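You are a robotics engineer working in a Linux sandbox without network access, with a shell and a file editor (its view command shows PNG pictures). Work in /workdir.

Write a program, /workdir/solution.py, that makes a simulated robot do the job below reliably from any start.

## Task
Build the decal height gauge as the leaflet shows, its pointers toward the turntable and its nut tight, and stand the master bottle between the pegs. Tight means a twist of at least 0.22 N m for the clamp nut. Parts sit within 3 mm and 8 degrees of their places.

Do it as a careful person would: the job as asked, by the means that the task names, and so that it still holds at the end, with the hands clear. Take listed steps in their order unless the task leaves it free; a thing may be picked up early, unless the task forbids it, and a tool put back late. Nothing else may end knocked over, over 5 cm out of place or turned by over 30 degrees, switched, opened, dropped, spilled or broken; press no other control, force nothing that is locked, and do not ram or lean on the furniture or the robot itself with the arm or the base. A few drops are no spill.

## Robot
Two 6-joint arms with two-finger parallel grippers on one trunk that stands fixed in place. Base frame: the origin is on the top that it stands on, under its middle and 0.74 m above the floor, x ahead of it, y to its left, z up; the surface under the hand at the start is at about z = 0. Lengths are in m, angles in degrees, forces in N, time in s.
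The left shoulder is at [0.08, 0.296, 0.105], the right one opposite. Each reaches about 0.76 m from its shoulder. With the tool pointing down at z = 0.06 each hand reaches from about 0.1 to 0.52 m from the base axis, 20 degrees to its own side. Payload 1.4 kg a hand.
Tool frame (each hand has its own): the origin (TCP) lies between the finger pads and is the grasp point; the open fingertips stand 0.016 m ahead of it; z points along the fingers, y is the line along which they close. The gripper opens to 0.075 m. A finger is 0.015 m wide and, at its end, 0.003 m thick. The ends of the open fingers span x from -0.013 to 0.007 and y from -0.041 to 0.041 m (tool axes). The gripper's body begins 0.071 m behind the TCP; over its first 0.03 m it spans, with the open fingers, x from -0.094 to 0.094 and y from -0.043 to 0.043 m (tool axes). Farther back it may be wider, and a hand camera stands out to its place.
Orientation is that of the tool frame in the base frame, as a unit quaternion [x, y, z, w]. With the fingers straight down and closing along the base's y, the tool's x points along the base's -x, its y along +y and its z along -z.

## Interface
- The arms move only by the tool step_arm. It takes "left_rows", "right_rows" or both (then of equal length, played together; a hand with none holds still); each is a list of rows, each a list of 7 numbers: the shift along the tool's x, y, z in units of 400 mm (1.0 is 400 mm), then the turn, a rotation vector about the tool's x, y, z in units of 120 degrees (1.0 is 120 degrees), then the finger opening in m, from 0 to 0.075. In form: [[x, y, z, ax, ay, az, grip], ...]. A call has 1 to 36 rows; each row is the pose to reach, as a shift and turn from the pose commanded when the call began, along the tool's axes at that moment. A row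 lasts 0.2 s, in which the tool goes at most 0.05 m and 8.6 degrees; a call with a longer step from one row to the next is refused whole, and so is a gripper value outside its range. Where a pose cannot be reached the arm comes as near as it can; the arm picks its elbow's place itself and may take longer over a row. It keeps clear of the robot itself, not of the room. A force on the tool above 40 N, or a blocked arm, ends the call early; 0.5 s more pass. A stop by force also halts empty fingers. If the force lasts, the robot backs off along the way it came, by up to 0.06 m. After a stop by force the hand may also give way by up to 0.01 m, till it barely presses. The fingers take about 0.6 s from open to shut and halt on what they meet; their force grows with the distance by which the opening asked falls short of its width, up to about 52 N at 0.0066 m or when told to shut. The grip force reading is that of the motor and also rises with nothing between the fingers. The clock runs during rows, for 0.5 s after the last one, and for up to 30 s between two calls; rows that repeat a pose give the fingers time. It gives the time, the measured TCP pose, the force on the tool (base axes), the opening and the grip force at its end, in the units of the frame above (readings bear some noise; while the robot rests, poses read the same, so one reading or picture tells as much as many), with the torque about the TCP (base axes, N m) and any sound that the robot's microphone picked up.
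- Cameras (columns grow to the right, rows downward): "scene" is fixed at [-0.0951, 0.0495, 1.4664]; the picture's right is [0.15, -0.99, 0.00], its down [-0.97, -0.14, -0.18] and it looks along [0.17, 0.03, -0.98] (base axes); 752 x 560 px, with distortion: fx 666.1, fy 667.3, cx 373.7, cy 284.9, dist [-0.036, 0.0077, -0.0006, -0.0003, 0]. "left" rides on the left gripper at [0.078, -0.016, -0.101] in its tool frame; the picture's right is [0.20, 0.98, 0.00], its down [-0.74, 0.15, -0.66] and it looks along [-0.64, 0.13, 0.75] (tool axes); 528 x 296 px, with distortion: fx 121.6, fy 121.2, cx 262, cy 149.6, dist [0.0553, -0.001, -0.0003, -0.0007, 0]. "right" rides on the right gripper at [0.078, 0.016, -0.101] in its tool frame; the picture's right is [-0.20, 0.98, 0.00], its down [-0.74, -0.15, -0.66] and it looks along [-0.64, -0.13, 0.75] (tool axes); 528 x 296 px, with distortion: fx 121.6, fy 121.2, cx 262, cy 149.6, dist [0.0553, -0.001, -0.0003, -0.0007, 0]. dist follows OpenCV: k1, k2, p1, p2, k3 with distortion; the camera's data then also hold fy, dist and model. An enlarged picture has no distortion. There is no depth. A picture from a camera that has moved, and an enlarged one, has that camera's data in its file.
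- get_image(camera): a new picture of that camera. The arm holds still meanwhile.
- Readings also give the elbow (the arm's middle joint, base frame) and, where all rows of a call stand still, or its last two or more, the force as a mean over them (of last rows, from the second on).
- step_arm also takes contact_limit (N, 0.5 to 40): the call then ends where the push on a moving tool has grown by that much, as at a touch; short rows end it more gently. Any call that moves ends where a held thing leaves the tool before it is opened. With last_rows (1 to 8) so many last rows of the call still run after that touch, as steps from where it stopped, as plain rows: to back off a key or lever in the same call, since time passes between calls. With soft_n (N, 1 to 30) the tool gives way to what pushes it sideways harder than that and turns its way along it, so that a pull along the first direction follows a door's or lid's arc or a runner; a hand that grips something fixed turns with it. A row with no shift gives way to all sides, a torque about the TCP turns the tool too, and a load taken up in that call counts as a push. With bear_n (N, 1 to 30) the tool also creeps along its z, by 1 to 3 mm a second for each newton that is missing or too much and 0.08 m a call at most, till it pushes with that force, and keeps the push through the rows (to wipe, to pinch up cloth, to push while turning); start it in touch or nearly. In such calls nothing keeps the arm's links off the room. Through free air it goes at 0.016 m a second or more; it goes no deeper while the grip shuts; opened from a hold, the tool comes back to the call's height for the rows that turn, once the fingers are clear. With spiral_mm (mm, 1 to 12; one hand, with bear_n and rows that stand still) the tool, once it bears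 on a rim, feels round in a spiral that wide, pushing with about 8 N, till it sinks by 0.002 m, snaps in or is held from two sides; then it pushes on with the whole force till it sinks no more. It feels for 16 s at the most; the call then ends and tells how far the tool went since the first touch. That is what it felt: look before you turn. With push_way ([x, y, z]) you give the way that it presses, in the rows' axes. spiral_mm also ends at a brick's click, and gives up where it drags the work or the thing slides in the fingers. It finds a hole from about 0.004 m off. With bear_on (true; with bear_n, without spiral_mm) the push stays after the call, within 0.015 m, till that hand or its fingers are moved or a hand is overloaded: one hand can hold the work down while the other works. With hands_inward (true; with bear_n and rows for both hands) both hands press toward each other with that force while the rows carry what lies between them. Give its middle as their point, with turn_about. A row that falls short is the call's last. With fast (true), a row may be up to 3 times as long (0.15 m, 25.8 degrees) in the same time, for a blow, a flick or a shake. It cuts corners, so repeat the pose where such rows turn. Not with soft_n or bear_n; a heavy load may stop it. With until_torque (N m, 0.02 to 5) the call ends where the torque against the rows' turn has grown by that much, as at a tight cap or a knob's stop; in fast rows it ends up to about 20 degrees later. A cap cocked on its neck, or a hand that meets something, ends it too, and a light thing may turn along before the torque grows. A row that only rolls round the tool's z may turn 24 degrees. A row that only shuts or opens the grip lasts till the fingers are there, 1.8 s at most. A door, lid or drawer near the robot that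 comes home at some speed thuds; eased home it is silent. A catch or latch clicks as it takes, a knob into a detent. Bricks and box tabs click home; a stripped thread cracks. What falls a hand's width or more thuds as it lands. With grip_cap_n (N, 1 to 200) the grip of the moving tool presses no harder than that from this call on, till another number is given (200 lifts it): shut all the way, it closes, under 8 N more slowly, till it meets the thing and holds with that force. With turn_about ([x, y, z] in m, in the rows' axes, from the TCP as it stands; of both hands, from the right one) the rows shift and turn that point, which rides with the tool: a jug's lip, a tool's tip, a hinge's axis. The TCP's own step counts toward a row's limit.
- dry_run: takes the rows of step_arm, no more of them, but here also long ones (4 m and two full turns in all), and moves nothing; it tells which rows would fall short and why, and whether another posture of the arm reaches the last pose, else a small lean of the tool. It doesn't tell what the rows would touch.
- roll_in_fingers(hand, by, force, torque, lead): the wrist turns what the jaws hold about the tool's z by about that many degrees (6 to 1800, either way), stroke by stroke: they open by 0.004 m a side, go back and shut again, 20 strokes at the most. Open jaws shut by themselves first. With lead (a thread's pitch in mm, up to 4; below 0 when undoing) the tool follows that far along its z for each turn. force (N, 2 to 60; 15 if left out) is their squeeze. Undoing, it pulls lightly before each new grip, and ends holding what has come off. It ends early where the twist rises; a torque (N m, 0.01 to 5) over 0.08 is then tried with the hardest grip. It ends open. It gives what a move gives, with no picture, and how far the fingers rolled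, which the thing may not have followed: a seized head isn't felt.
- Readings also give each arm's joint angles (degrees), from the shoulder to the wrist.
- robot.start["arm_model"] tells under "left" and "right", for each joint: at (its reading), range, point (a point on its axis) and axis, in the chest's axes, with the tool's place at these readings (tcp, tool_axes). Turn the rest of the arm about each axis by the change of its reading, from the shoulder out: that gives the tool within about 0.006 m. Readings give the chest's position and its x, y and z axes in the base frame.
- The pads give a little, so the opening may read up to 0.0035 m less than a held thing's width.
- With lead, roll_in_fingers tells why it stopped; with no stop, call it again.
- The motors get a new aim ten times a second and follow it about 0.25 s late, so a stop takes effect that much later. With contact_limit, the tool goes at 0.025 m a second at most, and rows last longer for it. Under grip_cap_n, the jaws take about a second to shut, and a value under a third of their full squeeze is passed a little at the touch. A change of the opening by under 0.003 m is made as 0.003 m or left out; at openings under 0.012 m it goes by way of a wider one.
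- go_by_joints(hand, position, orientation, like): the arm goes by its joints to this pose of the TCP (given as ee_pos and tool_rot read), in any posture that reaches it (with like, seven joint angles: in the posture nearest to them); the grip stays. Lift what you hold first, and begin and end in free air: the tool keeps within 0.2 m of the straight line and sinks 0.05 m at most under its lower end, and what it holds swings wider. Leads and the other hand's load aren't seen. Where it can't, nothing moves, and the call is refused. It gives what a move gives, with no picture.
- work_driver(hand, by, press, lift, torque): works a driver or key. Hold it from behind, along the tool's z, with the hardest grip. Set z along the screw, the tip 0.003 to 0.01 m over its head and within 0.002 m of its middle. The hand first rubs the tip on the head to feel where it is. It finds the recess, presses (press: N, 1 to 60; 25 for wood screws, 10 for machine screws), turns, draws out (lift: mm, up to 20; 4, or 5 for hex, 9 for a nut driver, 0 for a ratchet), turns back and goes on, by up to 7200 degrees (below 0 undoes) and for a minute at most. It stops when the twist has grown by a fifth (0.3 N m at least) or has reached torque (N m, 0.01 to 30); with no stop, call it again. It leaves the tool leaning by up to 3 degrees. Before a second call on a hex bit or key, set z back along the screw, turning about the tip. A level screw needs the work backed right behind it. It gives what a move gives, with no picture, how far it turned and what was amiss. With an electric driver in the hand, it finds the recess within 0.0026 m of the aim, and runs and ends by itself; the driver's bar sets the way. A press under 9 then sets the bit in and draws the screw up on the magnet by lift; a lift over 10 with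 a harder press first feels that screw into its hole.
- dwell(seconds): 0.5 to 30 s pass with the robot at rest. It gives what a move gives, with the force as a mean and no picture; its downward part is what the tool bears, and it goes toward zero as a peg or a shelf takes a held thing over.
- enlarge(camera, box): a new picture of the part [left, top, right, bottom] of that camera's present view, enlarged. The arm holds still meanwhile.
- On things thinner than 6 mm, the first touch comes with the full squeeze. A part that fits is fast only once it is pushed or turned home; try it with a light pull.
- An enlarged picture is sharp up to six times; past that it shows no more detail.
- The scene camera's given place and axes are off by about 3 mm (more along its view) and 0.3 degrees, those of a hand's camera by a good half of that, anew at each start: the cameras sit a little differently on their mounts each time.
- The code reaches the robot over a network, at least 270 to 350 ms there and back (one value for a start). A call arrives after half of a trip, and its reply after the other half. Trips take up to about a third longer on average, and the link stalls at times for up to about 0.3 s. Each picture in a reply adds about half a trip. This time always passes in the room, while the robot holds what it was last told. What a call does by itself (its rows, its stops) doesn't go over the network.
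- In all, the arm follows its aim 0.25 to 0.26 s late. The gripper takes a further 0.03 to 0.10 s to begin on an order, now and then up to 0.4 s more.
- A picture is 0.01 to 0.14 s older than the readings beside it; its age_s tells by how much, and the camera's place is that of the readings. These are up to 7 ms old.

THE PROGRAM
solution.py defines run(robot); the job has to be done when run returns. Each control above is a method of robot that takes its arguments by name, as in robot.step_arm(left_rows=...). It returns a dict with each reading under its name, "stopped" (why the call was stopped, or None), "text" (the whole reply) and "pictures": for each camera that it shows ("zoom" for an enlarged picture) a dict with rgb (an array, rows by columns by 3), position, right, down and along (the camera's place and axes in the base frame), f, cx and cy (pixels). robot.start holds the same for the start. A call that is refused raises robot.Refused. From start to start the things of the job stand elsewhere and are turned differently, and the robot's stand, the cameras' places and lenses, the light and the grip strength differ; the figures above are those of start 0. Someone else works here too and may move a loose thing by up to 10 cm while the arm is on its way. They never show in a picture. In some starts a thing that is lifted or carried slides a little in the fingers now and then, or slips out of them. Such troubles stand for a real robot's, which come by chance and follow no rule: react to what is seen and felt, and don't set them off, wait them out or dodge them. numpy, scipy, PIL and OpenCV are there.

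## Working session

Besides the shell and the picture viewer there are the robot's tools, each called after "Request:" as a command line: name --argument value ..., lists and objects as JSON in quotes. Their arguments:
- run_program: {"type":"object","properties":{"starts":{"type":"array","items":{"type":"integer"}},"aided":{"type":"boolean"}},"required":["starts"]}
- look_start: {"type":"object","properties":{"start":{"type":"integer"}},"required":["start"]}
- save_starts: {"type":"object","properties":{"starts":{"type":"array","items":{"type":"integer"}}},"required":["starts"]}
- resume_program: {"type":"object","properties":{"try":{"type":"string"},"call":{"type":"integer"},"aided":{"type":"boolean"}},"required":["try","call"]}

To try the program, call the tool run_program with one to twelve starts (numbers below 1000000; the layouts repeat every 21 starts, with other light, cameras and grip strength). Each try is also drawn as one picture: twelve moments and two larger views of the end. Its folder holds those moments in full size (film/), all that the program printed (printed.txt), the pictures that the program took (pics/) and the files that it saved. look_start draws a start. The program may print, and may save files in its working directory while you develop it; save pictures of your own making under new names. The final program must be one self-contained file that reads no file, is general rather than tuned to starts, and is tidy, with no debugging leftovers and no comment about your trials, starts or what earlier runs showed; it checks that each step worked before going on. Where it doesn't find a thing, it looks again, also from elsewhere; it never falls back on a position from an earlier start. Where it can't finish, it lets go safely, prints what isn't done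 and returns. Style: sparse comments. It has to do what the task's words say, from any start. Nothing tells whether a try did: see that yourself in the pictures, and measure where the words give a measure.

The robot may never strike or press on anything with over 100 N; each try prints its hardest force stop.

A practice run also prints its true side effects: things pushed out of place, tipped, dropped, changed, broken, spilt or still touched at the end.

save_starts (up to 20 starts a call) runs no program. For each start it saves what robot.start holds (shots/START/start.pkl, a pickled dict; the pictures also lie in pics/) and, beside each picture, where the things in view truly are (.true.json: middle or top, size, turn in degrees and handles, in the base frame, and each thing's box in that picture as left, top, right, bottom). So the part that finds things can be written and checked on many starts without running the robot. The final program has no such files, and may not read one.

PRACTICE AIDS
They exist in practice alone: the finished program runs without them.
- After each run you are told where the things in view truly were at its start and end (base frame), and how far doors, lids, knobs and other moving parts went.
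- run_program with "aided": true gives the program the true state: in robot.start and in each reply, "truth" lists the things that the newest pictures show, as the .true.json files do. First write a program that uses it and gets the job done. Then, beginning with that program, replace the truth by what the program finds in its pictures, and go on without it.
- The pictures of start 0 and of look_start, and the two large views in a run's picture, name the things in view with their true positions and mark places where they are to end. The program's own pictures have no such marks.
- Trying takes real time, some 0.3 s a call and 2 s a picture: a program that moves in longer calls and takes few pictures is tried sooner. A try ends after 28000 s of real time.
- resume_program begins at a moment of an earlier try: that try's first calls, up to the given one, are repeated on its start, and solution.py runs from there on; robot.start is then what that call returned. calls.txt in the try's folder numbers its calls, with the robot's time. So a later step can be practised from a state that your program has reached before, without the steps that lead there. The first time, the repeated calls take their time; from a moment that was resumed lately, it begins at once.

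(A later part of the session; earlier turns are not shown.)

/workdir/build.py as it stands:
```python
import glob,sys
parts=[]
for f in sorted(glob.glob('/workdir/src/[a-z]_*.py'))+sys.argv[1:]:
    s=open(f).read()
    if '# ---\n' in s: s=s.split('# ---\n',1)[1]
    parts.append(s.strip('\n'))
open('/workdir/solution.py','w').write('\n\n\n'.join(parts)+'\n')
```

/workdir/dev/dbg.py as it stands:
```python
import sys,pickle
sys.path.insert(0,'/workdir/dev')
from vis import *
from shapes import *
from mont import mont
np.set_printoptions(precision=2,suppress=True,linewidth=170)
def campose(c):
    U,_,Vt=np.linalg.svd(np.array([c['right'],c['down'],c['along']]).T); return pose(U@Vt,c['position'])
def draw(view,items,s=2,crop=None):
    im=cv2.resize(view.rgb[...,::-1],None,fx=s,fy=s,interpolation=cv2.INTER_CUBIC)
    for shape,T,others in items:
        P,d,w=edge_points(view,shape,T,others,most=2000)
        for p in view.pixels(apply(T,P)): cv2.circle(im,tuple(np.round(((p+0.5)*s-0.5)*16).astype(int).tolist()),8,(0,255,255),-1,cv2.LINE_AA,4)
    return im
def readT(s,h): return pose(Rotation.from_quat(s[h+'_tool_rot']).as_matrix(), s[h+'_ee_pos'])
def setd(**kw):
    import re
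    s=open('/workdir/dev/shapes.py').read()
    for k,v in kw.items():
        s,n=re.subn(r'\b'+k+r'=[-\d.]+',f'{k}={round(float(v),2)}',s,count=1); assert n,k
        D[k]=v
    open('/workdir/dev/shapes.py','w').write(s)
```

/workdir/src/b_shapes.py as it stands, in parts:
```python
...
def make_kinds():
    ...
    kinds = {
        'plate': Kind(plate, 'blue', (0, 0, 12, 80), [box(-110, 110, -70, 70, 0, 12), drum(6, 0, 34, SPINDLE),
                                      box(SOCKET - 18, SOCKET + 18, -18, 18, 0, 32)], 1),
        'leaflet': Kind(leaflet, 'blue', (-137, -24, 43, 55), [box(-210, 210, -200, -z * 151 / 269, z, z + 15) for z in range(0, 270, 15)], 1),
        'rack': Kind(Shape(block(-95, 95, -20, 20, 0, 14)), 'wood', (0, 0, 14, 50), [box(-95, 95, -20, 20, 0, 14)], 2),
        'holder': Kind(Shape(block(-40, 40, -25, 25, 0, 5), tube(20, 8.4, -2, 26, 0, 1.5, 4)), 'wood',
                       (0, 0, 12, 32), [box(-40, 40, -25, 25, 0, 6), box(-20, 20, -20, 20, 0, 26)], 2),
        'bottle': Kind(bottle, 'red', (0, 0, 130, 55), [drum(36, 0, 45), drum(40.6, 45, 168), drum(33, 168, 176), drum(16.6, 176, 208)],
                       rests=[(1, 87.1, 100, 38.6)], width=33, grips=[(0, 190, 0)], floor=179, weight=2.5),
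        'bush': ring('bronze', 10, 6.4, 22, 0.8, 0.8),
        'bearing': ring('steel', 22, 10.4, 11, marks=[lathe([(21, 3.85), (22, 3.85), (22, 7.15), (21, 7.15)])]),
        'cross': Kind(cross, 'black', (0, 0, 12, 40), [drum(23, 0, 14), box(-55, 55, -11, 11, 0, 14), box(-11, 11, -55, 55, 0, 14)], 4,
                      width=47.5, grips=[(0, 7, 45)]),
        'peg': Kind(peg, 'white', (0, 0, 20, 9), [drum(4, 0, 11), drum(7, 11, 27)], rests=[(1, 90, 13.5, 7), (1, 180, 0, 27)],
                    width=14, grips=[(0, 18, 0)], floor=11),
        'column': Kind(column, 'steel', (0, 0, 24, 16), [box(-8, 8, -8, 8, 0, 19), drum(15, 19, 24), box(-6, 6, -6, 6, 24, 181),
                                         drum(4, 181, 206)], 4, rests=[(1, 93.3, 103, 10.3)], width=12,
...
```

```bash
cd /workdir; cat src/d_model.py src/e_sight.py
```

```text
from c_vision import *
# ---
# What is believed about the robot and the things. One Kalman filter holds small corrections to all of it.
# Each locate() gives a pose in the base frame and the matrix that turns the corrections into its motion.

class Belief:
    SIZE = 260

    def __init__(self):
        self.x, self.P, self.used = np.zeros(self.SIZE), np.zeros((self.SIZE, self.SIZE)), 0

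    def add(self, sigma):
        part = slice(self.used, self.used + len(sigma))
        self.used = part.stop
        self.fade(part, sigma, 0)
        return part

    def fade(self, part, sigma, keep):
        self.x[part] *= keep
        self.P[part] *= keep
        self.P[:, part] *= keep
        self.P[part, part] += (1 - keep ** 2) * np.diag(np.square(sigma))

    def update(self, A, C, found):
        """Takes in a fit of the motion A x, whose covariance before it, with noise, was C."""
        PA = self.P @ A.T
        gain = PA @ np.linalg.inv(np.eye(6) + found.information @ C)
        self.x += gain @ found.pull
        self.P -= gain @ found.information @ PA.T
        self.P = (self.P + self.P.T) / 2


class Frame:
    """A pose within a parent frame, with a correction about a pivot along the parent's axes."""

    def __init__(self, belief, parent, T, sigma):
        self.belief, self.part = belief, belief.add(sigma)
        self.attach(parent, T, sigma)

    def attach(self, parent, T, sigma, pivot=None):
        self.parent, self.pivot = parent, pose(p=T[:3, 3] if pivot is None else pivot)
        self.rest = inv(self.pivot) @ T
        self.belief.fade(self.part, sigma, 0)

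    @property
    def local(self):
        return self.pivot @ twist(self.belief.x[self.part]) @ self.rest

    @property
    def pose(self):
        return self.parent.pose @ self.local if self.parent else self.local

    def locate(self):
        T, S = self.parent.locate() if self.parent else (np.eye(4), np.zeros((6, Belief.SIZE)))
        S[:, self.part] = screw(T @ self.pivot @ pose(p=self.belief.x[self.part][:3]))
        return T @ self.local, S


class Thing(Frame):
    def __init__(self, belief, name, kind):
        super().__init__(belief, None, np.eye(4), np.zeros(6))
        self.name, self.kind = name, KINDS[kind]
        self.known = self.placed = False
        self.misses, self.play, self.vague = 0, np.zeros(6), 4 * MM * (name == 'leaflet')
        self.refuted = []

    def loosen(self, sigma):
        self.belief.P[self.part, self.part] += np.diag(np.square(sigma))

    @property
    def middle(self):
        return apply(self.pose, self.kind.shape.middle)


class Camera(Frame):
    def __init__(self, belief, name, parent, picture, tool, sigma):
        U, _, V = np.linalg.svd(np.array([picture['right'], picture['down'], picture['along']], float).T)
        super().__init__(belief, parent, inv(tool) @ pose(U @ V, picture['position']), sigma)
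        self.name, self.size = name, np.array(picture['rgb'].shape[1::-1])
        self.focal = np.array([picture['f'], picture.get('fy', picture['f'])])
        self.centre, self.lens = np.array([picture['cx'], picture['cy']]), picture.get('dist', (0, 0))
        self.bench = None

    def box(self, point, zoom):
        """The part of the picture, enlarged by zoom, that has the point as near its middle as may be."""
        X = apply(inv(self.pose), point)
        x = X[:2] / max(X[2], 0.3 * norm(X))
        uv = x * (1 + self.lens[0] * (x @ x) + self.lens[1] * (x @ x) ** 2) * self.focal + self.centre
        half = self.size / zoom / 2
        uv = np.clip(uv, half, self.size - half)
        return [*(uv - half), *(uv + half)]


def row_of_balls(link, a, b, radius, count):
    return [(link, *p, radius) for p in np.linspace(a, b, count)]


def arm_balls(side):
    """Balls that fill the arm, but for its fingers: link, centre and radius."""
    lens = (87, -19 * side, -112)
    balls = [(0, 0, 0, -75, 46), (0, 20, 0, -12, 56), (2, 0, 0, 0, 58), (2, 25, 0, 55, 56), (3, 0, 0, 0, 46),
             (3, 38, 0, 40, 40), (3, 74, 0, 62, 45), (5, -85, 0, -95, 22), (5, *lens, 16.5)]
    balls += row_of_balls(1, (0, 0, 45), (0, 0, 225), 44, 6) + row_of_balls(2, (70, 0, 60), (210, 0, 60), 42, 5)
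    balls += row_of_balls(4, (-12, 0, 0), (66, 0, 0), 33, 4) + row_of_balls(5, (-8, 0, -123), lens, 8, 9)[:-1]
    for y in (-34, -17, 0, 17, 34):
        balls += row_of_balls(5, (-86, y, -71), (-1, y, -71), 14, 6)
    return np.array(balls)


def finger_points():
    corners = FINGER_RINGS[:, [0, 1, 2, 3, 0]]
    points = []
    for z in (14.8, 11, 7, 2, -4, -11, -19, -28, -38, -49, -60):
        ring_ = np.array([[np.interp(z, FINGER[:, 0], corners[:, i, k]) for k in range(3)] for i in range(5)])
        for a, b in zip(ring_, ring_[1:]):
            points += list(np.linspace(a, b, int(norm(b - a) / (6 + (16 - z) / 5)) + 1, endpoint=False))
    return (np.array(points) + [0.6, 0, 1]) * MM


FINGER_POINTS = finger_points()
POST = np.array(row_of_balls(0, (0, 0, 110), (-157, 0, 547), 27, 16) + [(0, -150, 0, 610, 45), (0, -120, 0, 680, 85),
                                                                        (0, 0, 0, 70, 50), (0, 0, 0, 20, 58)])[:, 1:] * MM


class ArmModel:
    """An arm as it truly stands: its readings, corrected for its mounting, joint offsets, play and sag."""
    DRIFT = np.array([0.1, 0.1, 0.12, 0.15, 0.15, 0.2]) * DEG

    def __init__(self, belief, hand, start):
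        self.belief, self.hand, self.side = belief, hand, SIDE[hand]
        self.low = np.array([-159 - 12.5 * self.side, -86, -86, -86, -80, -116]) * DEG
        self.high = np.array([159 - 12.5 * self.side, 116, 83, 86.3, 80, 116]) * DEG
        self.origin = shift(0.06, 0.3 * self.side, 0.105)
        self.root = Frame(belief, None, self.origin, spread(4, 1.0))
        self.zeros = belief.add(np.array([0.3, 1.3, 1.3, 1.5, 1.5, 1.5]) * DEG)
        self.backlash = belief.add(np.array([0.15, 0.1, 0.1, 0.15, 0.2, 0.3]) * DEG)
        self.sag = belief.add(np.array([0, 0.1, 0.15, 0.4, 0.5, 0]) * DEG)
        self.drift = belief.add(self.DRIFT)
        self.q, self.lean, self.payload, self.cached = self.joints_of(start), np.zeros(6), 0.0, None
        self.gap = start[hand + '_finger_gap']
        self.camera = Camera(belief, hand, self, start['pictures'][hand], self.read_pose(start),
                             spread((1.7, 1.7, 3), 0.17))
        self.fingers = Frame(belief, self, np.eye(4), spread((0.4, 0.15, 0.4), 0.2))
        balls = arm_balls(self.side)
        self.ball_links, self.ball_places, self.radii = balls[:, 0].astype(int), balls[:, 1:4] * MM, balls[:, 4] * MM

    def read_pose(self, reply):
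        return pose(from_quaternion(reply[self.hand + '_tool_rot']), reply[self.hand + '_ee_pos'])

    def joints_of(self, reply):
        """The joint angles that best agree with all that a reply tells of the arm."""
        r, s = reply[self.hand + '_joint angles'], self.side
        q = np.array([-s * r[0], r[1], r[3] - 90, r[4], s * (r[5] - 90), -s * r[6]]) * DEG
        frames, T = self.origin @ links(q), self.read_pose(reply)
        J, elbow = jacobian(frames, frames[5, :3, 3]), jacobian(frames, frames[2, :3, 3])[:3] * [1, 1, 0, 0, 0, 0]
        miss = np.concatenate([T[:3, 3] - frames[5, :3, 3], rotvec(T[:3, :3] @ frames[5, :3, :3].T),
                               reply[self.hand + '_elbow'] - frames[2, :3, 3], np.zeros(6)])
        weight = 1 / np.repeat([1e-4, 1e-3, 1.5e-4, 8e-4], [3, 3, 3, 6])
        return q + np.linalg.lstsq(np.vstack([J, elbow, np.eye(6)]) * weight[:, None], miss * weight, rcond=None)[0]

    def kept(self, q):
        return 0.97 * math.exp(-norm(q - self.q) / (25 * DEG))

    def take_reading(self, reply):
        q = self.joints_of(reply)
        if norm(q - self.q) > 0.1 * DEG:
            self.belief.fade(self.drift, self.DRIFT, self.kept(q))
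        self.q, self.gap = q, reply[self.hand + '_finger_gap']

    def loads(self, q):
        """The moments of the arm's weight about its joints."""
        frames = links(q)
        centres = frames[2, :3, 3], frames[3, :3, 3], apply(frames[5], (-0.04, 0, -0.11)), frames[5, :3, 3]
        return sum(-weight * jacobian(frames, centre)[2] * (np.arange(6) <= last) for centre, weight, last
                   in zip(centres, (10, 7, 10, self.payload), (1, 2, 5, 5)))

    def offsets(self, q, lean, kept=1.0):
        x = self.belief.x
        return x[self.zeros] + x[self.backlash] * lean + x[self.sag] * self.loads(q) + x[self.drift] * kept

    @property
    def frames(self):
        key = self.q.tobytes(), self.lean.tobytes(), self.belief.x.tobytes()
        if self.cached is None or self.cached[0] != key:
            self.cached = key, self.root.pose @ links(self.q + self.offsets(self.q, self.lean)), self.loads(self.q)
        return self.cached[1]

    @property
    def pose(self):
        return self.frames[5]

    def locate(self):
        S, J = self.root.locate()[1], jacobian(self.frames, np.zeros(3))
        S[:, self.zeros] = S[:, self.drift] = J
        S[:, self.backlash], S[:, self.sag] = J * self.lean, J * self.cached[2]
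        return self.pose, S

    def balls(self, frames):
        T = frames[..., self.ball_links, :3, :]
        return (T[..., :3] @ self.ball_places[..., None])[..., 0] + T[..., 3]

    def finger_poses(self):
        return [(FINGERS[side], self.fingers.pose @ shift(y=side * self.gap / 2)) for side in (1, -1)]
from d_model import *
# ---
STACK = [f'{colour} {part}' for colour in SPACERS for part in ('spacer', 'pointer')]
PEGS = [f'peg {k + 1}' for k in range(4)]
ORDER = ['bush', 'bearing', 'cross', *PEGS, 'column', *STACK, 'washer', 'nut', 'bottle']
FIXTURES = ['plate', 'leaflet', 'rack', 'holder']
SEEN = 0.42
BENCH = np.array([(-0.6, -0.44), (0.61, 0.37)])  # Its top, seen from the plate that is screwed to it.


Sighting = namedtuple('Sighting', 'score pose fit')


class Sight:
    """Finds things in pictures and keeps track of them."""

    def __init__(self, robot, make_arm):
        self.robot, self.belief = robot, Belief()
        self.arms = [make_arm(self.belief, hand, robot) for hand in SIDE]
        self.scene = Camera(self.belief, 'scene', None, robot.start['pictures']['scene'], np.eye(4),
                            spread((3, 3, 6), 0.3))
        self.things = {name: Thing(self.belief, name, name.rstrip(' 1234')) for name in FIXTURES + ORDER}
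        self.plate = self.things['plate']

    def known(self):
        return [thing for thing in self.things.values() if thing.known]

    def screens(self, view, but=None, posed=None):
        shapes = [(thing.kind.shape, thing.pose) for thing in self.known() if thing is not but and not thing.misses]
        balls = [POST]
        for arm in self.arms:
            own = arm.camera is view.camera
            shapes += [pair for pair in arm.finger_poses() if pair[0] is not but or not own] + [(PALM, arm.pose)] * own
            balls.append(np.c_[arm.balls(arm.frames), arm.radii][(arm.ball_links < 5) | (not own)])
        balls, eye = np.concatenate(balls), inv(view.camera.pose)
        return Screens([(shape, eye @ T) for shape, T in shapes], apply(eye, balls[:, :3]), balls[:, 3])

    def photo(self, camera, box):
        picture = self.robot.enlarge(camera=camera.name, box=[float(edge) for edge in box])['pictures']['zoom']
        return View(camera, picture['rgb'], picture['f'], (picture['cx'], picture['cy']))

    def panorama(self, camera):
        tile = camera.size / 2.6
        corners = [(camera.size - tile) * [i, j] / 2 for j in range(3) for i in range(3)]
        return stitch([self.photo(camera, [*corner, *corner + tile]) for corner in corners])

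    def expect(self, view, shape, T, S):
        """How the corrections move a shape in the view, and the covariance of what a fit of it will find."""
        eye, S_eye = view.camera.locate()
        A, T = screw(inv(T)) @ (S - S_eye), inv(eye) @ T
        ray = apply(T, shape.middle)
        grain = 1 / (2 * shape.radius * view.f / norm(ray))
        noise = np.diag(np.square(spread(0.08 + 0.15 * norm(ray) / view.f / MM, 0.1 + 0.5 * grain / DEG)))
        noise[:3, :3] += np.outer(*[ray @ T[:3, :3] * (0.5 * grain + 0.001)] * 2)
        about = screw(pose(p=shape.middle))
        return A, A @ self.belief.P @ A.T + about @ noise @ about.T

    @staticmethod
    def measure(view, shape, T, C, screens):
        T = inv(view.camera.pose) @ T
        sway = 3 * math.sqrt(np.trace(C[:3, :3])) + 3 * shape.radius * math.sqrt(np.trace(C[3:, 3:]))
        return fit(view.part(apply(T, shape.middle), 1.3 * shape.radius + sway), shape, T, C, screens)

    def track(self, view, thing, nudged=False):
        """Corrects the belief by what the view shows of a thing. True if seen, False if it should be and is not."""
        shape, (T, S) = thing.kind.shape, thing.locate()
        X = apply(inv(view.camera.pose) @ T, shape.skin)
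        if not view.shows(X).any() or shape.radius * view.f / norm(X.mean(0)) < 9:
            return None
        screens, (A, C) = self.screens(view, thing), self.expect(view, shape, T, S)
        found = self.measure(view, shape, T, C, screens)
        if nudged and found:
            wide = C + (A[:, thing.part] * np.square(thing.play)) @ A[:, thing.part].T
            other = self.measure(view, shape, T, wide, screens)
            if other and other.score > max(found.score - 0.01, SEEN) and evidence(other, wide) > evidence(other, C) + 2:
                thing.loosen(thing.play)
                found, C = other, wide
        view.cache[thing.name] = found
        if found is None or (found.share < 0.25 and found.count < 50):
            return None
        if found.score < SEEN:
            return False if found.share > 0.7 and found.score < 0.3 else None
        if thing.name == 'leaflet':
            C = C + np.diag(np.square(spread(3, 1)))
        self.belief.update(A, C, found)
        thing.misses = 0
        return True

    def track_fingers(self, view, arm):
        for shape, T in arm.finger_poses():
            A, C = self.expect(view, shape, T, arm.fingers.locate()[1])
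            C += np.diag(np.square(spread((0.3, 0.5, 0.3), 0.4)))
            found = self.measure(view, shape, T, C, self.screens(view, shape))
            view.cache[shape] = found
            if found and found.score > 0.3:
                self.belief.update(A, C, found)

    def track_all(self, view, focus=()):
        """Tracks all that the view shows; tells for each thing in focus whether it was seen."""
        for thing in sorted(self.known(), key=lambda thing: (thing is not self.plate, -thing.kind.shape.radius)):
            if thing not in focus and not thing.misses and self.track(view, thing) is False and not thing.placed:
                thing.misses = int(thing.name in ORDER and thing.parent is None)
        return [self.track(view, thing, True) for thing in focus]

    def on_bench(self, points, border=0.0):
        if not self.plate.known:
            return np.ones(points.shape[:-1], bool)
        xy = apply(inv(self.plate.pose), points)[..., :2]
        return ((xy > BENCH[0] + border) & (xy < BENCH[1] - border)).all(-1)

    def learn_bench(self, view):
        """Takes the commonest colour of the top ahead of the robot as the camera's colour of the bench."""
        points = ground((0.28, 0), (0.26, 0.5), 0.015, 0).reshape(-1, 3)
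        X = apply(inv(view.camera.pose), points[self.on_bench(points, 0.03)])
        X = X[view.shows(X)]
        X = X[~self.screens(view).hide(X)] if len(X) else X
        if len(X) > 150:
            logs = view.logs_at(X[None])[0]
            tints = logs[:, ::2] - logs[:, 1:2]
            alike = norm(tints[::8, None] - tints) < 0.03
            greenish = (tints[::8] < 0.02).all(1) & (logs[::8, 1] > np.percentile(logs[:, 1], 90) - 0.7)
            view.camera.bench = np.median(logs[alike[(alike.sum(1) * greenish).argmax()]], 0)

    def floor_under(self, thing, point):
        """The height at which a thing rests that stands or lies there."""
        for name, height in (('rack', 3 * MM if thing.name in PEGS else 14 * MM), ('plate', 12 * MM)):
            under = self.things[name]
            if under.known and clearance(point * [1, 1, 0] + [0, 0, MM], under.pose, under.kind.solids) < 0:
                return height
        return 0.0

    def crowded(self, thing, T):
        """Whether the thing would stand within another one."""
        points = apply(T, thing.kind.shape.skin)
        return any((clearance(points, other.pose, other.kind.solids) < -2.5 * MM).mean() > 0.12 for other in self.known()
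                   if other is not thing and not other.misses and (other.name, thing.kind) != ('rack', KINDS['peg']))

    def seeds(self, view, thing, height, screens, near, reach):
        """Places at that height where a patch of the thing's colour shows."""
        size = thing.kind.spot_size
        points = ground(near, (reach + size,) * 2, size / 5, height)
        X = apply(inv(view.camera.pose), points)
        image = likeness(view.logs_at(X) - view.camera.bench, thing.kind.colour) * view.shows(X)
        image = cv2.GaussianBlur(image, (0, 0), 2.8)
        beside = [np.roll(image, (round(11 * math.cos(a)), round(11 * math.sin(a))), (0, 1)) for a in np.arange(8) * math.pi / 4]
        patches = image - np.sort(beside, 0)[-3]
        peaks = (patches > 0.1) & (patches >= cv2.dilate(patches, np.ones((9, 9))))
        points, X, patches = points[peaks], X[peaks], patches[peaks]
        free = self.on_bench(points, -0.01 - 0.2 * height) & (size * view.f > 7 * norm(X))
        free[free] = ~screens.hide(X[free])
        for other in self.known():
            if other is not thing and other.name in ORDER and not other.misses:
                free &= clearance(points, other.pose, other.kind.solids) > 0
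        return points[free][np.argsort(-patches[free])]

    def guesses(self, view, thing, rest, screens, near, reach):
        kind, eye = thing.kind, view.camera.pose
        middle = apply(rest, kind.spot if rest[2, 2] > 0.9 else kind.shape.middle)
        folds = kind.folds if abs(rest[2, 2]) > 0.9 else 1
        corners = apply(rest, kind.shape.a) - middle
        span = norm(corners[:, :2]).max()
        for point in self.seeds(view, thing, middle[2], screens, near, reach)[:8 if folds == 1 else 24]:
            X, slack = apply(inv(eye), point), max(0.6 * kind.spot_size, min(0.6 * span, 0.05))
            part = view.part(X, 1.1 * norm(corners).max() + slack, 400)
            scale = part.f / norm(X)
            count = math.ceil(min(span * scale * 1.2, 90) / folds) if folds else 1
            tries = []
            for yaw in np.arange(count) / count * 2 * math.pi / max(folds, 1):
                stand = spin(yaw) @ shift(*-middle) @ rest
                score, moved_by = slide_fit(part, kind, inv(eye) @ shift(*point) @ stand, int(slack * scale + 4))
                tries.append((score, yaw, tuple(moved_by), stand))
            for score, yaw, moved_by, stand in sorted(tries, reverse=True)[:2]:
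                ray = eye[:3, :3] @ part.rays(part.pixels(X) + moved_by)
                height = middle[2] + self.floor_under(thing, point)
                yield score, shift(*eye[:3, 3] + ray * (height - eye[2, 3]) / ray[2]) @ stand

    def judge(self, view, thing, T, screens, stuck=False):
        """How well a thing at about that pose explains the view, that pose, and its fit."""
        shape, (eye, S) = thing.kind.shape, view.camera.locate()
        middle, skew = apply(T, shape.middle), math.sqrt(np.trace(S[3:] @ self.belief.P @ S[3:].T) / 3)
        C = np.diag(np.square(spread((1, 1, 2), 5) if stuck else spread((3, 3, 0.1), (skew / DEG, skew / DEG, 5))))
        C[:3, :3] += np.outer(*[skew * (middle - eye[:3, 3])] * 2)
        about = screw(inv(T) @ shift(*middle))
        part = view.part(apply(inv(eye), middle), 1.3 * shape.radius + 0.012, 500)
        found = fit(part, shape, inv(eye) @ T, about @ C @ about.T, screens)
        if found is None or found.share < 0.4 or any(norm(middle - place) < 0.015 for place in thing.refuted):
            return Sighting(0.0, T, found)
        fitted = T @ twist(found.motion)
        skin = facing(shape, inv(eye) @ fitted)
        skin = skin[view.shows(skin) & ~screens.hide(skin)]
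        if len(skin) < 8 or (self.crowded(thing, fitted) and not stuck) or not self.on_bench(middle, -0.01):
            return Sighting(0.0, T, found)
        colour = likeness(view.logs_at(skin[None]) - view.camera.bench, thing.kind.colour).mean()
        return Sighting(found.score * min(1.0, 0.4 + colour) * min(1.0, 0.45 + 0.65 * found.share) * (colour > 0.25), T, found)

    def search(self, view, thing, rests, near=(0.2, 0), reach=0.85):
        screens = self.screens(view, thing)
        guesses = [guess for rest in rests for guess in self.guesses(view, thing, rest, screens, near, reach)]
        judged = [self.judge(view, thing, T, screens) for score, T in sorted(guesses, key=lambda pair: -pair[0])[:6]]
        return max(judged, key=lambda sighting: sighting.score, default=Sighting(0.0, None, None))

    def settle(self, thing, T, mm):
        """Takes a thing as resting loose at that pose, to within so many millimetres."""
        tilt = 0.15 if abs(T[2, 2]) > 0.99 else 1.0
        yaw = mm / 2 if thing.kind.folds or abs(T[2, 2]) < 0.9 else 0
        thing.attach(None, T, spread((mm, mm, 0.3 + tilt / 2), (tilt, tilt, yaw)), apply(T, thing.kind.shape.middle))
        thing.known, thing.placed, thing.misses, thing.play = True, False, 0, spread((4, 4, 1), (0, 0, 6 * bool(yaw)))

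    def find(self, view, thing, lying, near=(0.2, 0), reach=0.85):
        """Searches a view for a thing and takes it in."""
        best = self.search(view, thing, thing.kind.rests[:1], near, reach)
        if lying and best.score < 0.6 and thing.kind.rests[1:]:
            other = self.search(view, thing, thing.kind.rests[1:], near, reach)
            best = other if other.score > max(best.score + 0.08, lying) else best
        if best.score < 0.48:
            return False
        self.settle(thing, best.pose, 30)
        self.belief.update(*self.expect(view, thing.kind.shape, *thing.locate()), best.fit)
        return True


def ground(near, reach, cell, height):
    return np.stack(np.meshgrid(*[c + np.arange(-r, r, cell) for c, r in zip(near, reach)], [height]), -1)[:, :, 0]
```

```bash
cd /workdir; cat src/c_vision.py; cat dev/plan.py dev/data.py
```

```text
from b_shapes import *
# ---
# Pictures, and fitting shapes to what they show. Here a shape's pose T is given in the camera's frame.

def sample(image, uv):
    uv = np.asarray(uv, np.float32)
    values = cv2.remap(image, uv.reshape(len(uv), -1, 2), None, cv2.INTER_LINEAR, borderMode=cv2.BORDER_REPLICATE)
    return values.reshape(uv.shape[:-1] + image.shape[2:])


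def hidden(X, shape, T):
    """Which of the points lie behind the shape."""
    out = np.zeros(len(X), bool)
    middle, depth = apply(T, shape.middle), norm(X)
    along = X @ middle / depth
    near = np.flatnonzero((middle @ middle - along ** 2 < shape.radius ** 2) & (along - shape.radius < depth))
    if len(near):
        V = apply(T, shape.triangles)
        sides = np.cross(V, np.roll(V, -1, 1))
        normal = sides.sum(1)
        offset = (normal * V[:, 0]).sum(1)
        front = offset < 0
        P = X[near] * (1 - 0.6 * MM / depth[near, None])
        hit = P @ normal[front].T < offset[front]
        for k in range(3):
            hit &= P @ sides[front, k].T <= 0
        out[near] = hit.any(1)
    return out


class Screens:
    """All that may stand between the camera and a shape: other shapes and balls."""

    def __init__(self, shapes, centres, radii):
        self.shapes, self.centres, self.radii = shapes, centres, radii
        self.middles = np.array([apply(T, shape.middle) for shape, T in shapes]).reshape(-1, 3)
        self.sizes = np.array([shape.radius for shape, T in shapes])

    @staticmethod
    def crossed(X, centres, radii):
        depth = norm(X)[:, None]
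        along = np.clip(X @ centres.T / depth, 0, depth)
        return np.square(centres).sum(1) - 2 * along * (X @ centres.T / depth) + along ** 2 < radii ** 2

    def hide(self, X):
        out = self.crossed(X, self.centres, self.radii).any(1)
        for k in np.flatnonzero(self.crossed(X, self.middles, self.sizes).any(0)):
            out[~out] = hidden(X[~out], *self.shapes[k])
        return out


# Hue (degrees, or None for a grey), least and most saturation, least and most shade; all against the bench top.
COLOURS = {'blue': (133, 0.2, 0.6, -1, 0.3), 'wood': (305, 0.22, 0.45, -0.6, 0.2), 'red': (358, 0.35, 2, -1.4, 0.2),
           'bronze': (299, 0.26, 0.7, -1.2, -0.25), 'yellow': (283, 0.4, 2, -0.9, 0.4), 'orange': (322, 0.42, 2, -1.1, 0.3),
           'green': (216, 0.38, 2, -1.2, 0.1), 'purple': (63, 0.28, 2, -1.1, 0.3),
           'white': (None, 0, 0.085, -0.45, 1), 'steel': (None, 0, 0.075, -0.6, 0.6), 'black': (None, 0, 0.09, -2, -0.5)}


def within(value, low, high, soft):
    return np.clip(np.minimum(value - low, high - value) / soft + 1, 0, 1)


def likeness(logs, colour):
    """How much like the colour each pixel is, from the logarithms of its red, green and blue over the bench top's."""
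    red, blue = (logs[..., k] - logs[..., 1] - 0.09 for k in (0, 2))
    hue, *limits = COLOURS[colour]
    like = within(np.hypot(red, blue), *limits[:2], 0.1 if hue else 0.03) * within(logs.mean(-1), *limits[2:], 0.15)
    if hue:
        like *= within(wrap(np.arctan2(blue, red) / DEG - hue, 360), -9, 9, 8)
    return like.astype(np.float32)


class View:
    """A picture without distortion."""

    def __init__(self, camera, rgb, f, centre):
        self.camera, self.rgb, self.f, self.centre = camera, rgb, float(f), np.array(centre, float)
        self.size = np.array(rgb.shape[1::-1])
        self.cache = {}

    def pixels(self, X):
        return X[..., :2] / np.maximum(X[..., 2:], MM) * self.f + self.centre

    def rays(self, uv):
        return np.concatenate([(uv - self.centre) / self.f, np.ones(uv.shape[:-1] + (1,))], -1)

    def shows(self, X):
        uv = self.pixels(X)
        return ((uv > 2) & (uv < self.size - 3)).all(-1) & (X[..., 2] > 0.01)

    def part(self, X, radius, most=1000):
        """The part that shows all within the radius of a point, made smaller if over so many pixels wide."""
        uv = self.pixels(X + radius * np.vstack([np.eye(3), -np.eye(3)]))
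        low = np.clip(uv.min(0) - 8, 0, self.size - 16).astype(int)
        high = np.clip(uv.max(0) + 8, low + 16, self.size).astype(int)
        k = math.ceil((high - low).max() / most)
        rgb = self.rgb[low[1]:high[1], low[0]:high[0]]
        if k > 1:
            rgb = cv2.resize(rgb, None, fx=1 / k, fy=1 / k, interpolation=cv2.INTER_AREA)
        return View(self.camera, rgb, self.f / k, (self.centre - low + 0.5) / k - 0.5)

    def logs(self, blur):
        return np.log(cv2.GaussianBlur(self.rgb.astype(np.float32), (0, 0), blur) + 30)

    def logs_at(self, X):
        if 'smooth' not in self.cache:
            self.cache['smooth'] = cv2.GaussianBlur(self.rgb, (0, 0), 1.0)
        return np.log(sample(self.cache['smooth'], self.pixels(X)).astype(np.float32) + 30)

    def likeness(self, colour):
        if colour not in self.cache:
            self.cache[colour] = likeness(self.logs(1.0) - self.camera.bench, colour)
        return self.cache[colour]

    def slopes(self, blur):
        if blur not in self.cache:
            image = self.logs(blur)
            self.cache[blur] = [cv2.Sobel(image, cv2.CV_32F, *d, scale=blur / 8) for d in ((1, 0), (0, 1))]
        return self.cache[blur]

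    def edge_maps(self):
        """For each of twelve directions, how clearly an edge runs across it at each pixel."""
        if 'edges' not in self.cache:
            gx, gy = self.slopes(1.5)
            xx, xy, yy = (cv2.transform(a * b, np.ones((1, 3))) for a, b in ((gx, gx), (gx, gy), (gy, gy)))
            self.cache['edges'] = []
            for a in np.arange(12) * math.pi / 12:
                c, s = math.cos(a), math.sin(a)
                across = np.maximum(c * c * xx + 2 * c * s * xy + s * s * yy, 0)
                g = np.maximum(np.sqrt(across) - 1.5 * np.sqrt(np.maximum(xx + yy - across, 0)), 0)
                self.cache['edges'].append(g / (g + 0.05))
        return self.cache['edges']

    def edge_offsets(self, uv, normal, reach):
        """For each point the offset along its normal to the likeliest edge, and how clear that edge is."""
        blur = 0.8 if reach < 3.5 else 1.5
        step = max(0.5, blur / 2)
        t = np.arange(-int(reach / step) - 2, int(reach / step) + 3) * step
        gx, gy = (sample(g, uv[:, None] + t[:, None] * normal[:, None]) for g in self.slopes(blur))
        nx, ny = normal.T[:, :, None, None]
        g = np.maximum(norm(gx * nx + gy * ny) - norm(gx * ny - gy * nx), 0)
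        before, mid, after = g[:, :-2], g[:, 1:-1], g[:, 2:]
        clear = mid ** 2 / (mid ** 2 + 0.03 ** 2) * ((mid >= before) & (mid > after))
        best = (clear * np.exp(-0.5 * (t[1:-1] / (0.6 * reach)) ** 2)).argmax(1)
        k = np.arange(len(uv)), best
        bend = np.minimum(before[k] - 2 * mid[k] + after[k], -1e-9)
        return t[1:-1][best] + step * np.clip(0.5 * (before[k] - after[k]) / bend, -1, 1), clear[k]

    def shift_scores(self, uv, normal, weight, reach):
        """The mean edge strength under the points for every shift of them by up to so many pixels."""
        bins = np.round(np.arctan2(normal[:, 1], normal[:, 0]) / (math.pi / 12)).astype(int) % 12
        return shifted_mean([self.edge_maps()[k] for k in bins], uv, weight, reach)


def stitch(views):
    """Joins views of one camera from one place."""
    f = max(view.f for view in views)
    corners = np.array([[-view.centre, view.size - 1 - view.centre] / np.array(view.f / f) for view in views])
    low = corners[:, 0].min(0)
    rgb = np.zeros((*(corners[:, 1].max(0) - low).astype(int)[::-1], 3), np.uint8)
    for view, (corner, _) in zip(views, corners):
        cv2.warpAffine(view.rgb, np.c_[np.eye(2) * f / view.f, corner - low], rgb.shape[1::-1], rgb, cv2.INTER_LINEAR,
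                       cv2.BORDER_TRANSPARENT)
    return View(views[0].camera, rgb, f, -low)


def shifted_mean(maps, uv, weight, reach):
    total = np.zeros((2 * reach + 1, 2 * reach + 1), np.float32)
    for image, (u, v), w in zip(maps, np.round(uv).astype(int).tolist(), weight.tolist()):
        u0, v0 = max(u - reach, 0), max(v - reach, 0)
        patch = image[v0:max(v + reach + 1, 0), u0:max(u + reach + 1, 0)]
        du, dv = u0 - u + reach, v0 - v + reach
        total[dv:dv + patch.shape[0], du:du + patch.shape[1]] += w * patch
    return total / weight.sum()


def facing(shape, T):
    """The points of a shape's skin that face the camera."""
    X = apply(T, shape.skin)
    X = X[(shape.skin_normals @ T[:3, :3].T * X).sum(1) < -0.25 * norm(X)]
    return X[~hidden(X, shape, T)]


class Outline:
    """Points along those edges of a shape that a view should show."""

    def __init__(self, view, shape, T, screens=None):
        self.view = view
        eye = inv(T)[:3, 3]
        f0, f1 = ((eye - shape.a) * shape.n0).sum(1) > 0, ((eye - shape.a) * shape.n1).sum(1) > 0
        A, B = apply(T, shape.a), apply(T, shape.b)
        rim = f0 != f1
        keep = np.flatnonzero((rim | (f0 & (shape.bend > 0.5))) & (np.maximum(A[:, 2], B[:, 2]) > 0.01))
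        ends = np.cumsum(np.minimum(norm(view.pixels(A[keep]) - view.pixels(B[keep])), 1500))
        s = np.arange(1.25, ends[-1] if len(keep) else 0, 2.5)
        i = np.searchsorted(ends, s)
        e = keep[i]
        way = shape.b[e] - shape.a[e]
        P = shape.b[e] - way * ((ends[i] - s) / np.diff(ends, prepend=0)[i])[:, None]
        X = apply(T, P)
        ok = np.flatnonzero(view.shows(X))
        framed = len(ok) / max(len(X), 1)
        ok = ok[::len(ok) // 500 + 1]
        ok = ok[~hidden(X[ok], shape, T)]
        count = len(ok)
        if screens:
            ok = ok[~screens.hide(X[ok])]
        self.share = framed * len(ok) / max(count, 1)
        self.P, self.way = P[ok], way[ok] / norm(way[ok])[:, None]
        self.weight = np.where(rim[e], 1.0, np.where(shape.bend[e] > 1.2, 0.6, 0.3))[ok]

    def project(self, T):
        """The points' pixels, their normals, and how the pixels move with a small motion of the shape."""
        X = apply(T, self.P)
        uv = self.view.pixels(X)
        G = (T[:2, :3] - (X[:, :2] / X[:, 2:])[..., None] * T[2, :3]) * (self.view.f / X[:, 2, None, None])
        t = (G @ self.way[..., None])[..., 0]
        normal = np.stack([t[:, 1], -t[:, 0]], 1) / (norm(t)[:, None] + 1e-12)
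        return uv, normal, np.concatenate([G, np.cross(self.P[:, None], G)], 2)


Fit = namedtuple('Fit', 'motion information pull score share count')
FEW = 16


def rough_fit(outline, T, C):
    """The small motion that lays the outline best on the picture's edges, by trying shifts of it."""
    view = outline.view
    uv, normal, F = outline.project(T)
    mean = F.mean(0)
    warp = (normal[:, None] @ (F - mean))[:, 0]
    values, vectors = np.linalg.eig(C @ warp.T @ warp / len(warp))
    size, way = math.sqrt(max(values.real.max(), 0)), vectors[:, values.real.argmax()].real
    way = way * size / (math.sqrt(np.square(warp @ way).mean()) + 1e-12)
    rest = C - np.outer(way, way)
    shifts = mean @ rest @ mean.T + np.eye(2)
    reach = int(min(3 * math.sqrt(shifts.diagonal().max()) + 1, 90))
    grid = np.stack(np.meshgrid(*[np.arange(-reach, reach + 1)] * 2), -1)
    unlikely = (grid @ np.linalg.inv(shifts) * grid).sum(-1)
    tries, few = [], slice(None, None, len(uv) // 150 + 1)
    count = min(int(size / 1.2), 6)
    for amount in np.arange(-count, count + 1) * 2.5 / (count + 0.5):
        uv, normal, F = outline.project(T @ twist(way * amount))
        scores = view.shift_scores(uv[few], normal[few], outline.weight[few], reach) - 0.008 * (unlikely + amount ** 2)
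        tries.append((scores.max(), amount, tuple(grid.reshape(-1, 2)[scores.argmax()])))
    score, amount, best = max(tries)
    return way * amount + rest @ mean.T @ np.linalg.solve(shifts - 0.9 * np.eye(2), best)


def fit(view, shape, T, C, screens):
    """Fits a shape whose pose is known up to a small motion of covariance C; None where too little of it shows."""
    outline = Outline(view, shape, T, screens)
    if len(outline.P) < FEW:
        return None
    uv, normal, F = outline.project(T)
    doubt = math.sqrt((F @ C * F).sum(2).mean())
    motion = rough_fit(outline, T, C) if doubt > 1.5 else np.zeros(6)
    slack = max(1.2, 0.35 * MM * view.f / norm(apply(T, shape.middle)))
    for k, reach in enumerate((7, 5, 3.4, 2.6, 2.2, 2.2) if doubt > 1.5 else (3.4, 2.6, 2.2)):
        if doubt > 1.5 and k in (0, 3):
            outline = Outline(view, shape, T @ twist(motion), screens)
            if len(outline.P) < FEW:
                return None
        uv, normal, F = outline.project(T @ twist(motion))
        J = (normal[:, None] @ F)[:, 0]
        offset, clear = view.edge_offsets(uv, normal, max(reach, 1.3 * slack))
        weight = clear * outline.weight * min(1.0, 80 / len(J)) / (0.35 * reach) ** 2
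        start = motion
        for scale in (0.5, 0.35, 0.25):
            miss = offset - J @ (motion - start)
            w = weight / (1 + (miss / (scale * reach)) ** 2) ** 2
            H, pull = J.T @ (J * w[:, None]), J.T @ (w * (offset + J @ start))
            motion = C @ np.linalg.solve(np.eye(6) + H @ C, pull)
    score = np.average(clear * (np.abs(miss) < slack), weights=outline.weight)
    return Fit(motion, H, pull, float(score), outline.share, len(J))


def evidence(found, C):
    """The logarithm of how likely a fit is where the motion has covariance C."""
    M = np.eye(6) + found.information @ C
    return (found.pull @ C @ np.linalg.solve(M, found.pull) - np.linalg.slogdet(M)[1]) / 2


def around(view, shape, T, uv, normal):
    """Pixels just outside a shape's outline."""
    uv = np.concatenate([uv + 3.5 * normal, uv - 3.5 * normal])
    return uv[~hidden(view.rays(uv) * 5, shape, T)]


def slide_fit(view, kind, T, reach):
    """The score of edges and colour together for the best shift of a kind of thing, and that shift in pixels."""
    outline, skin = Outline(view, kind.shape, T), facing(kind.shape, T)
    if len(outline.P) < FEW or not len(skin):
        return 0.0, np.zeros(2)
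    uv, normal, weight = (a[::len(outline.P) // 70 + 1] for a in (*outline.project(T)[:2], outline.weight))
    scores = view.shift_scores(uv, normal, weight, reach)
    for sign, uv in ((0.5, view.pixels(skin[::len(skin) // 24 + 1])), (-0.4, around(view, kind.shape, T, uv, normal))):
        if len(uv):
            scores += sign * shifted_mean([view.likeness(kind.colour)] * len(uv), uv, np.ones(len(uv)), reach)
    return float(scores.max()), np.array(np.unravel_index(scores.argmax(), scores.shape)[::-1]) - reach
from t import *

def world(s):
    W=Builder(types.SimpleNamespace(start=start(s))); l=load(s); V=views_of(W,l); w=stitch(V[:9]); W.learn_bench(w); P=plate_of(s)
    W.find(w,W.plate,0)
    if W.plate.known: P=W.plate.pose
    tr=truth(s); tr.update(plate=P,rack=P@shift(0.3055,-0.085),holder=P@shift(-0.15,-0.125))
    for n,T in tr.items(): W.settle(W.things[n],T,1)
    for t in W.missing(): W.find(w,t,0)
    if not W.things['leaflet'].known: W.settle(W.things['leaflet'],P@shift(-0.15,-0.235),1)
    for a in W.arms: a.aim=a.q.copy()
    return W
def put(a,q): a.q=q-a.offsets(q,0); a.aim=a.q.copy(); a.lean*=0
if __name__=='__main__':
  for s in [int(a) for a in sys.argv[1:]] or LAY:
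    W=world(s); out=[]; t0=time.time(); absent=W.missing(); W.missing=lambda:[]
    W.travel=lambda a,q,grip=None: put(a,q)
    for a in W.arms: W.park(a)
    home=[a.angles for a in W.arms]
    for n in ORDER:
        t=W.things[n]; goal=W.seats[n]; txt=n[:3] if n not in STACK else n[0]+n.split()[1][0]
        for k in range(3 if t.known else 0):
            try: m=plan_move(W,t,Station(t.pose,None,0.012*(t.pose[2,3]>MM)),goal)
            except Trouble as e: txt+=':FAIL'; break
            a=m.arm; q1=a.solve(shift(z=m.pick.rise)@t.pose@m.pick.tool); q2=a.solve(shift(z=m.place.rise)@m.station.at(0)@m.place.tool); q0=a.angles
            p1=Room(W,a).path(q0,q1,t.kind.width+0.01); put(a,q1); t.attach(a.fingers,inv(m.pick.tool),np.zeros(6)); a.load=t
            p2=Room(W,a).path(q1,q2,t.kind.width); a.load=None; W.settle(t,m.station.at(0),1); put(a,q0)
            txt+=f':{a.hand[0]}{m.key[1]/DEG:.0f}'+(f'c{m.cost:.0f}' if m.cost>6 else '')+(f's{m.place.short*1000:.0f}' if m.place.short else '')+('' if p1 else 'P1')+('' if p2 else 'P2')
            if m.station is goal: break
        W.settle(t,goal.at(0),1); out.append(txt)
    print(s,' '.join(out),f'{time.time()-t0:.0f}s',flush=True)
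from dbg import *
import glob,json,os
LAY=list(range(15))+[36,16,38,18,19,20]
def rundir(s): return f'/workdir/runs/{"009" if s<=10 else "010"}_start{s}'
def load(s): return pickle.load(open(rundir(s)+'/log.pkl','rb'))
def start(s): return pickle.load(open(f'/workdir/shots/{s}/start.pkl','rb'))
def truth(s):
    out=[]
    for f in glob.glob(f'/workdir/shots/{s}/pics/*.true.json'):
        for t in json.load(open(f))['things']:
            if not any(t['name']==u['name'] and np.allclose(t['centre'],u['centre'],atol=0.003) for u in out): out.append(t)
    return out
def plate_of(s):
    P={0:(0.295,0.2255,90),5:(0.37,-0.005,180),8:(0.195,0.23,90),18:(0.188,-0.124,135)}
    for k in (1,9,13,14,36,38): P[k]=(0.295,0.23,90)
    for k in (7,11,12,16,19): P[k]=(0.295,-0.17,90)
    for k in (2,3,4,6,10,20): P[k]=(0.371,0.1656,45)
    x,y,a=P[s]; return pose(rz(a*DEG),(x,y,0))
def undist(c):
    if 'dist' not in c: return c
    K=np.array([[c['f'],0,c['cx']],[0,c['fy'],c['cy']],[0,0,1]]); K2=K.copy(); K2[1,1]=c['f']
    d=dict(c); d['rgb']=cv2.undistort(c['rgb'],K,np.array(c['dist'],float),None,K2); del d['dist']; return d
def rawray(c,u,v):
    K=np.array([[c['f'],0,c['cx']],[0,c['fy'],c['cy']],[0,0,1]])
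    x=cv2.undistortPoints(np.array([[[u,v]]],float),K,np.array(c['dist'],float))[0,0]
    return campose(c)[:3,:3]@[*x,1]
KN={'bronze bush':'bush','thrust bearing':'bearing','turntable cross':'cross','centring peg':'peg','square column':'column','thick washer':'washer'}
def tpose(t):
    k=KN.get(t['name'],t['name']); yaw=t['yaw']*DEG; p=np.array([*t['centre'][:2],t['foot_top_z'][0]])
    if 'pointer' in k: yaw+=np.pi; p[:2]-=0.0245*np.array([np.cos(yaw),np.sin(yaw)])
    if k=='cross': yaw+=np.pi/4
    return k,pose(rz(yaw),p)
```

```bash
cd /workdir; sed -i 's/floor=179, weight=2.5/floor=179, weight=3.9/' src/b_shapes.py; python build.py dev/w.py; df -h /workdir /tmp; du -sh runs; nproc; free -m
```

```text
Filesystem      Size  Used Avail Use% Mounted on
/dev/vda        252G  2.7G   79G   4% /
/dev/vda        252G  2.7G   79G   4% /
1001M	runs
2
               total        used        free      shared  buff/cache   available
Mem:            3984         299        3747          13         123        3685
Swap:              0           0           0
```

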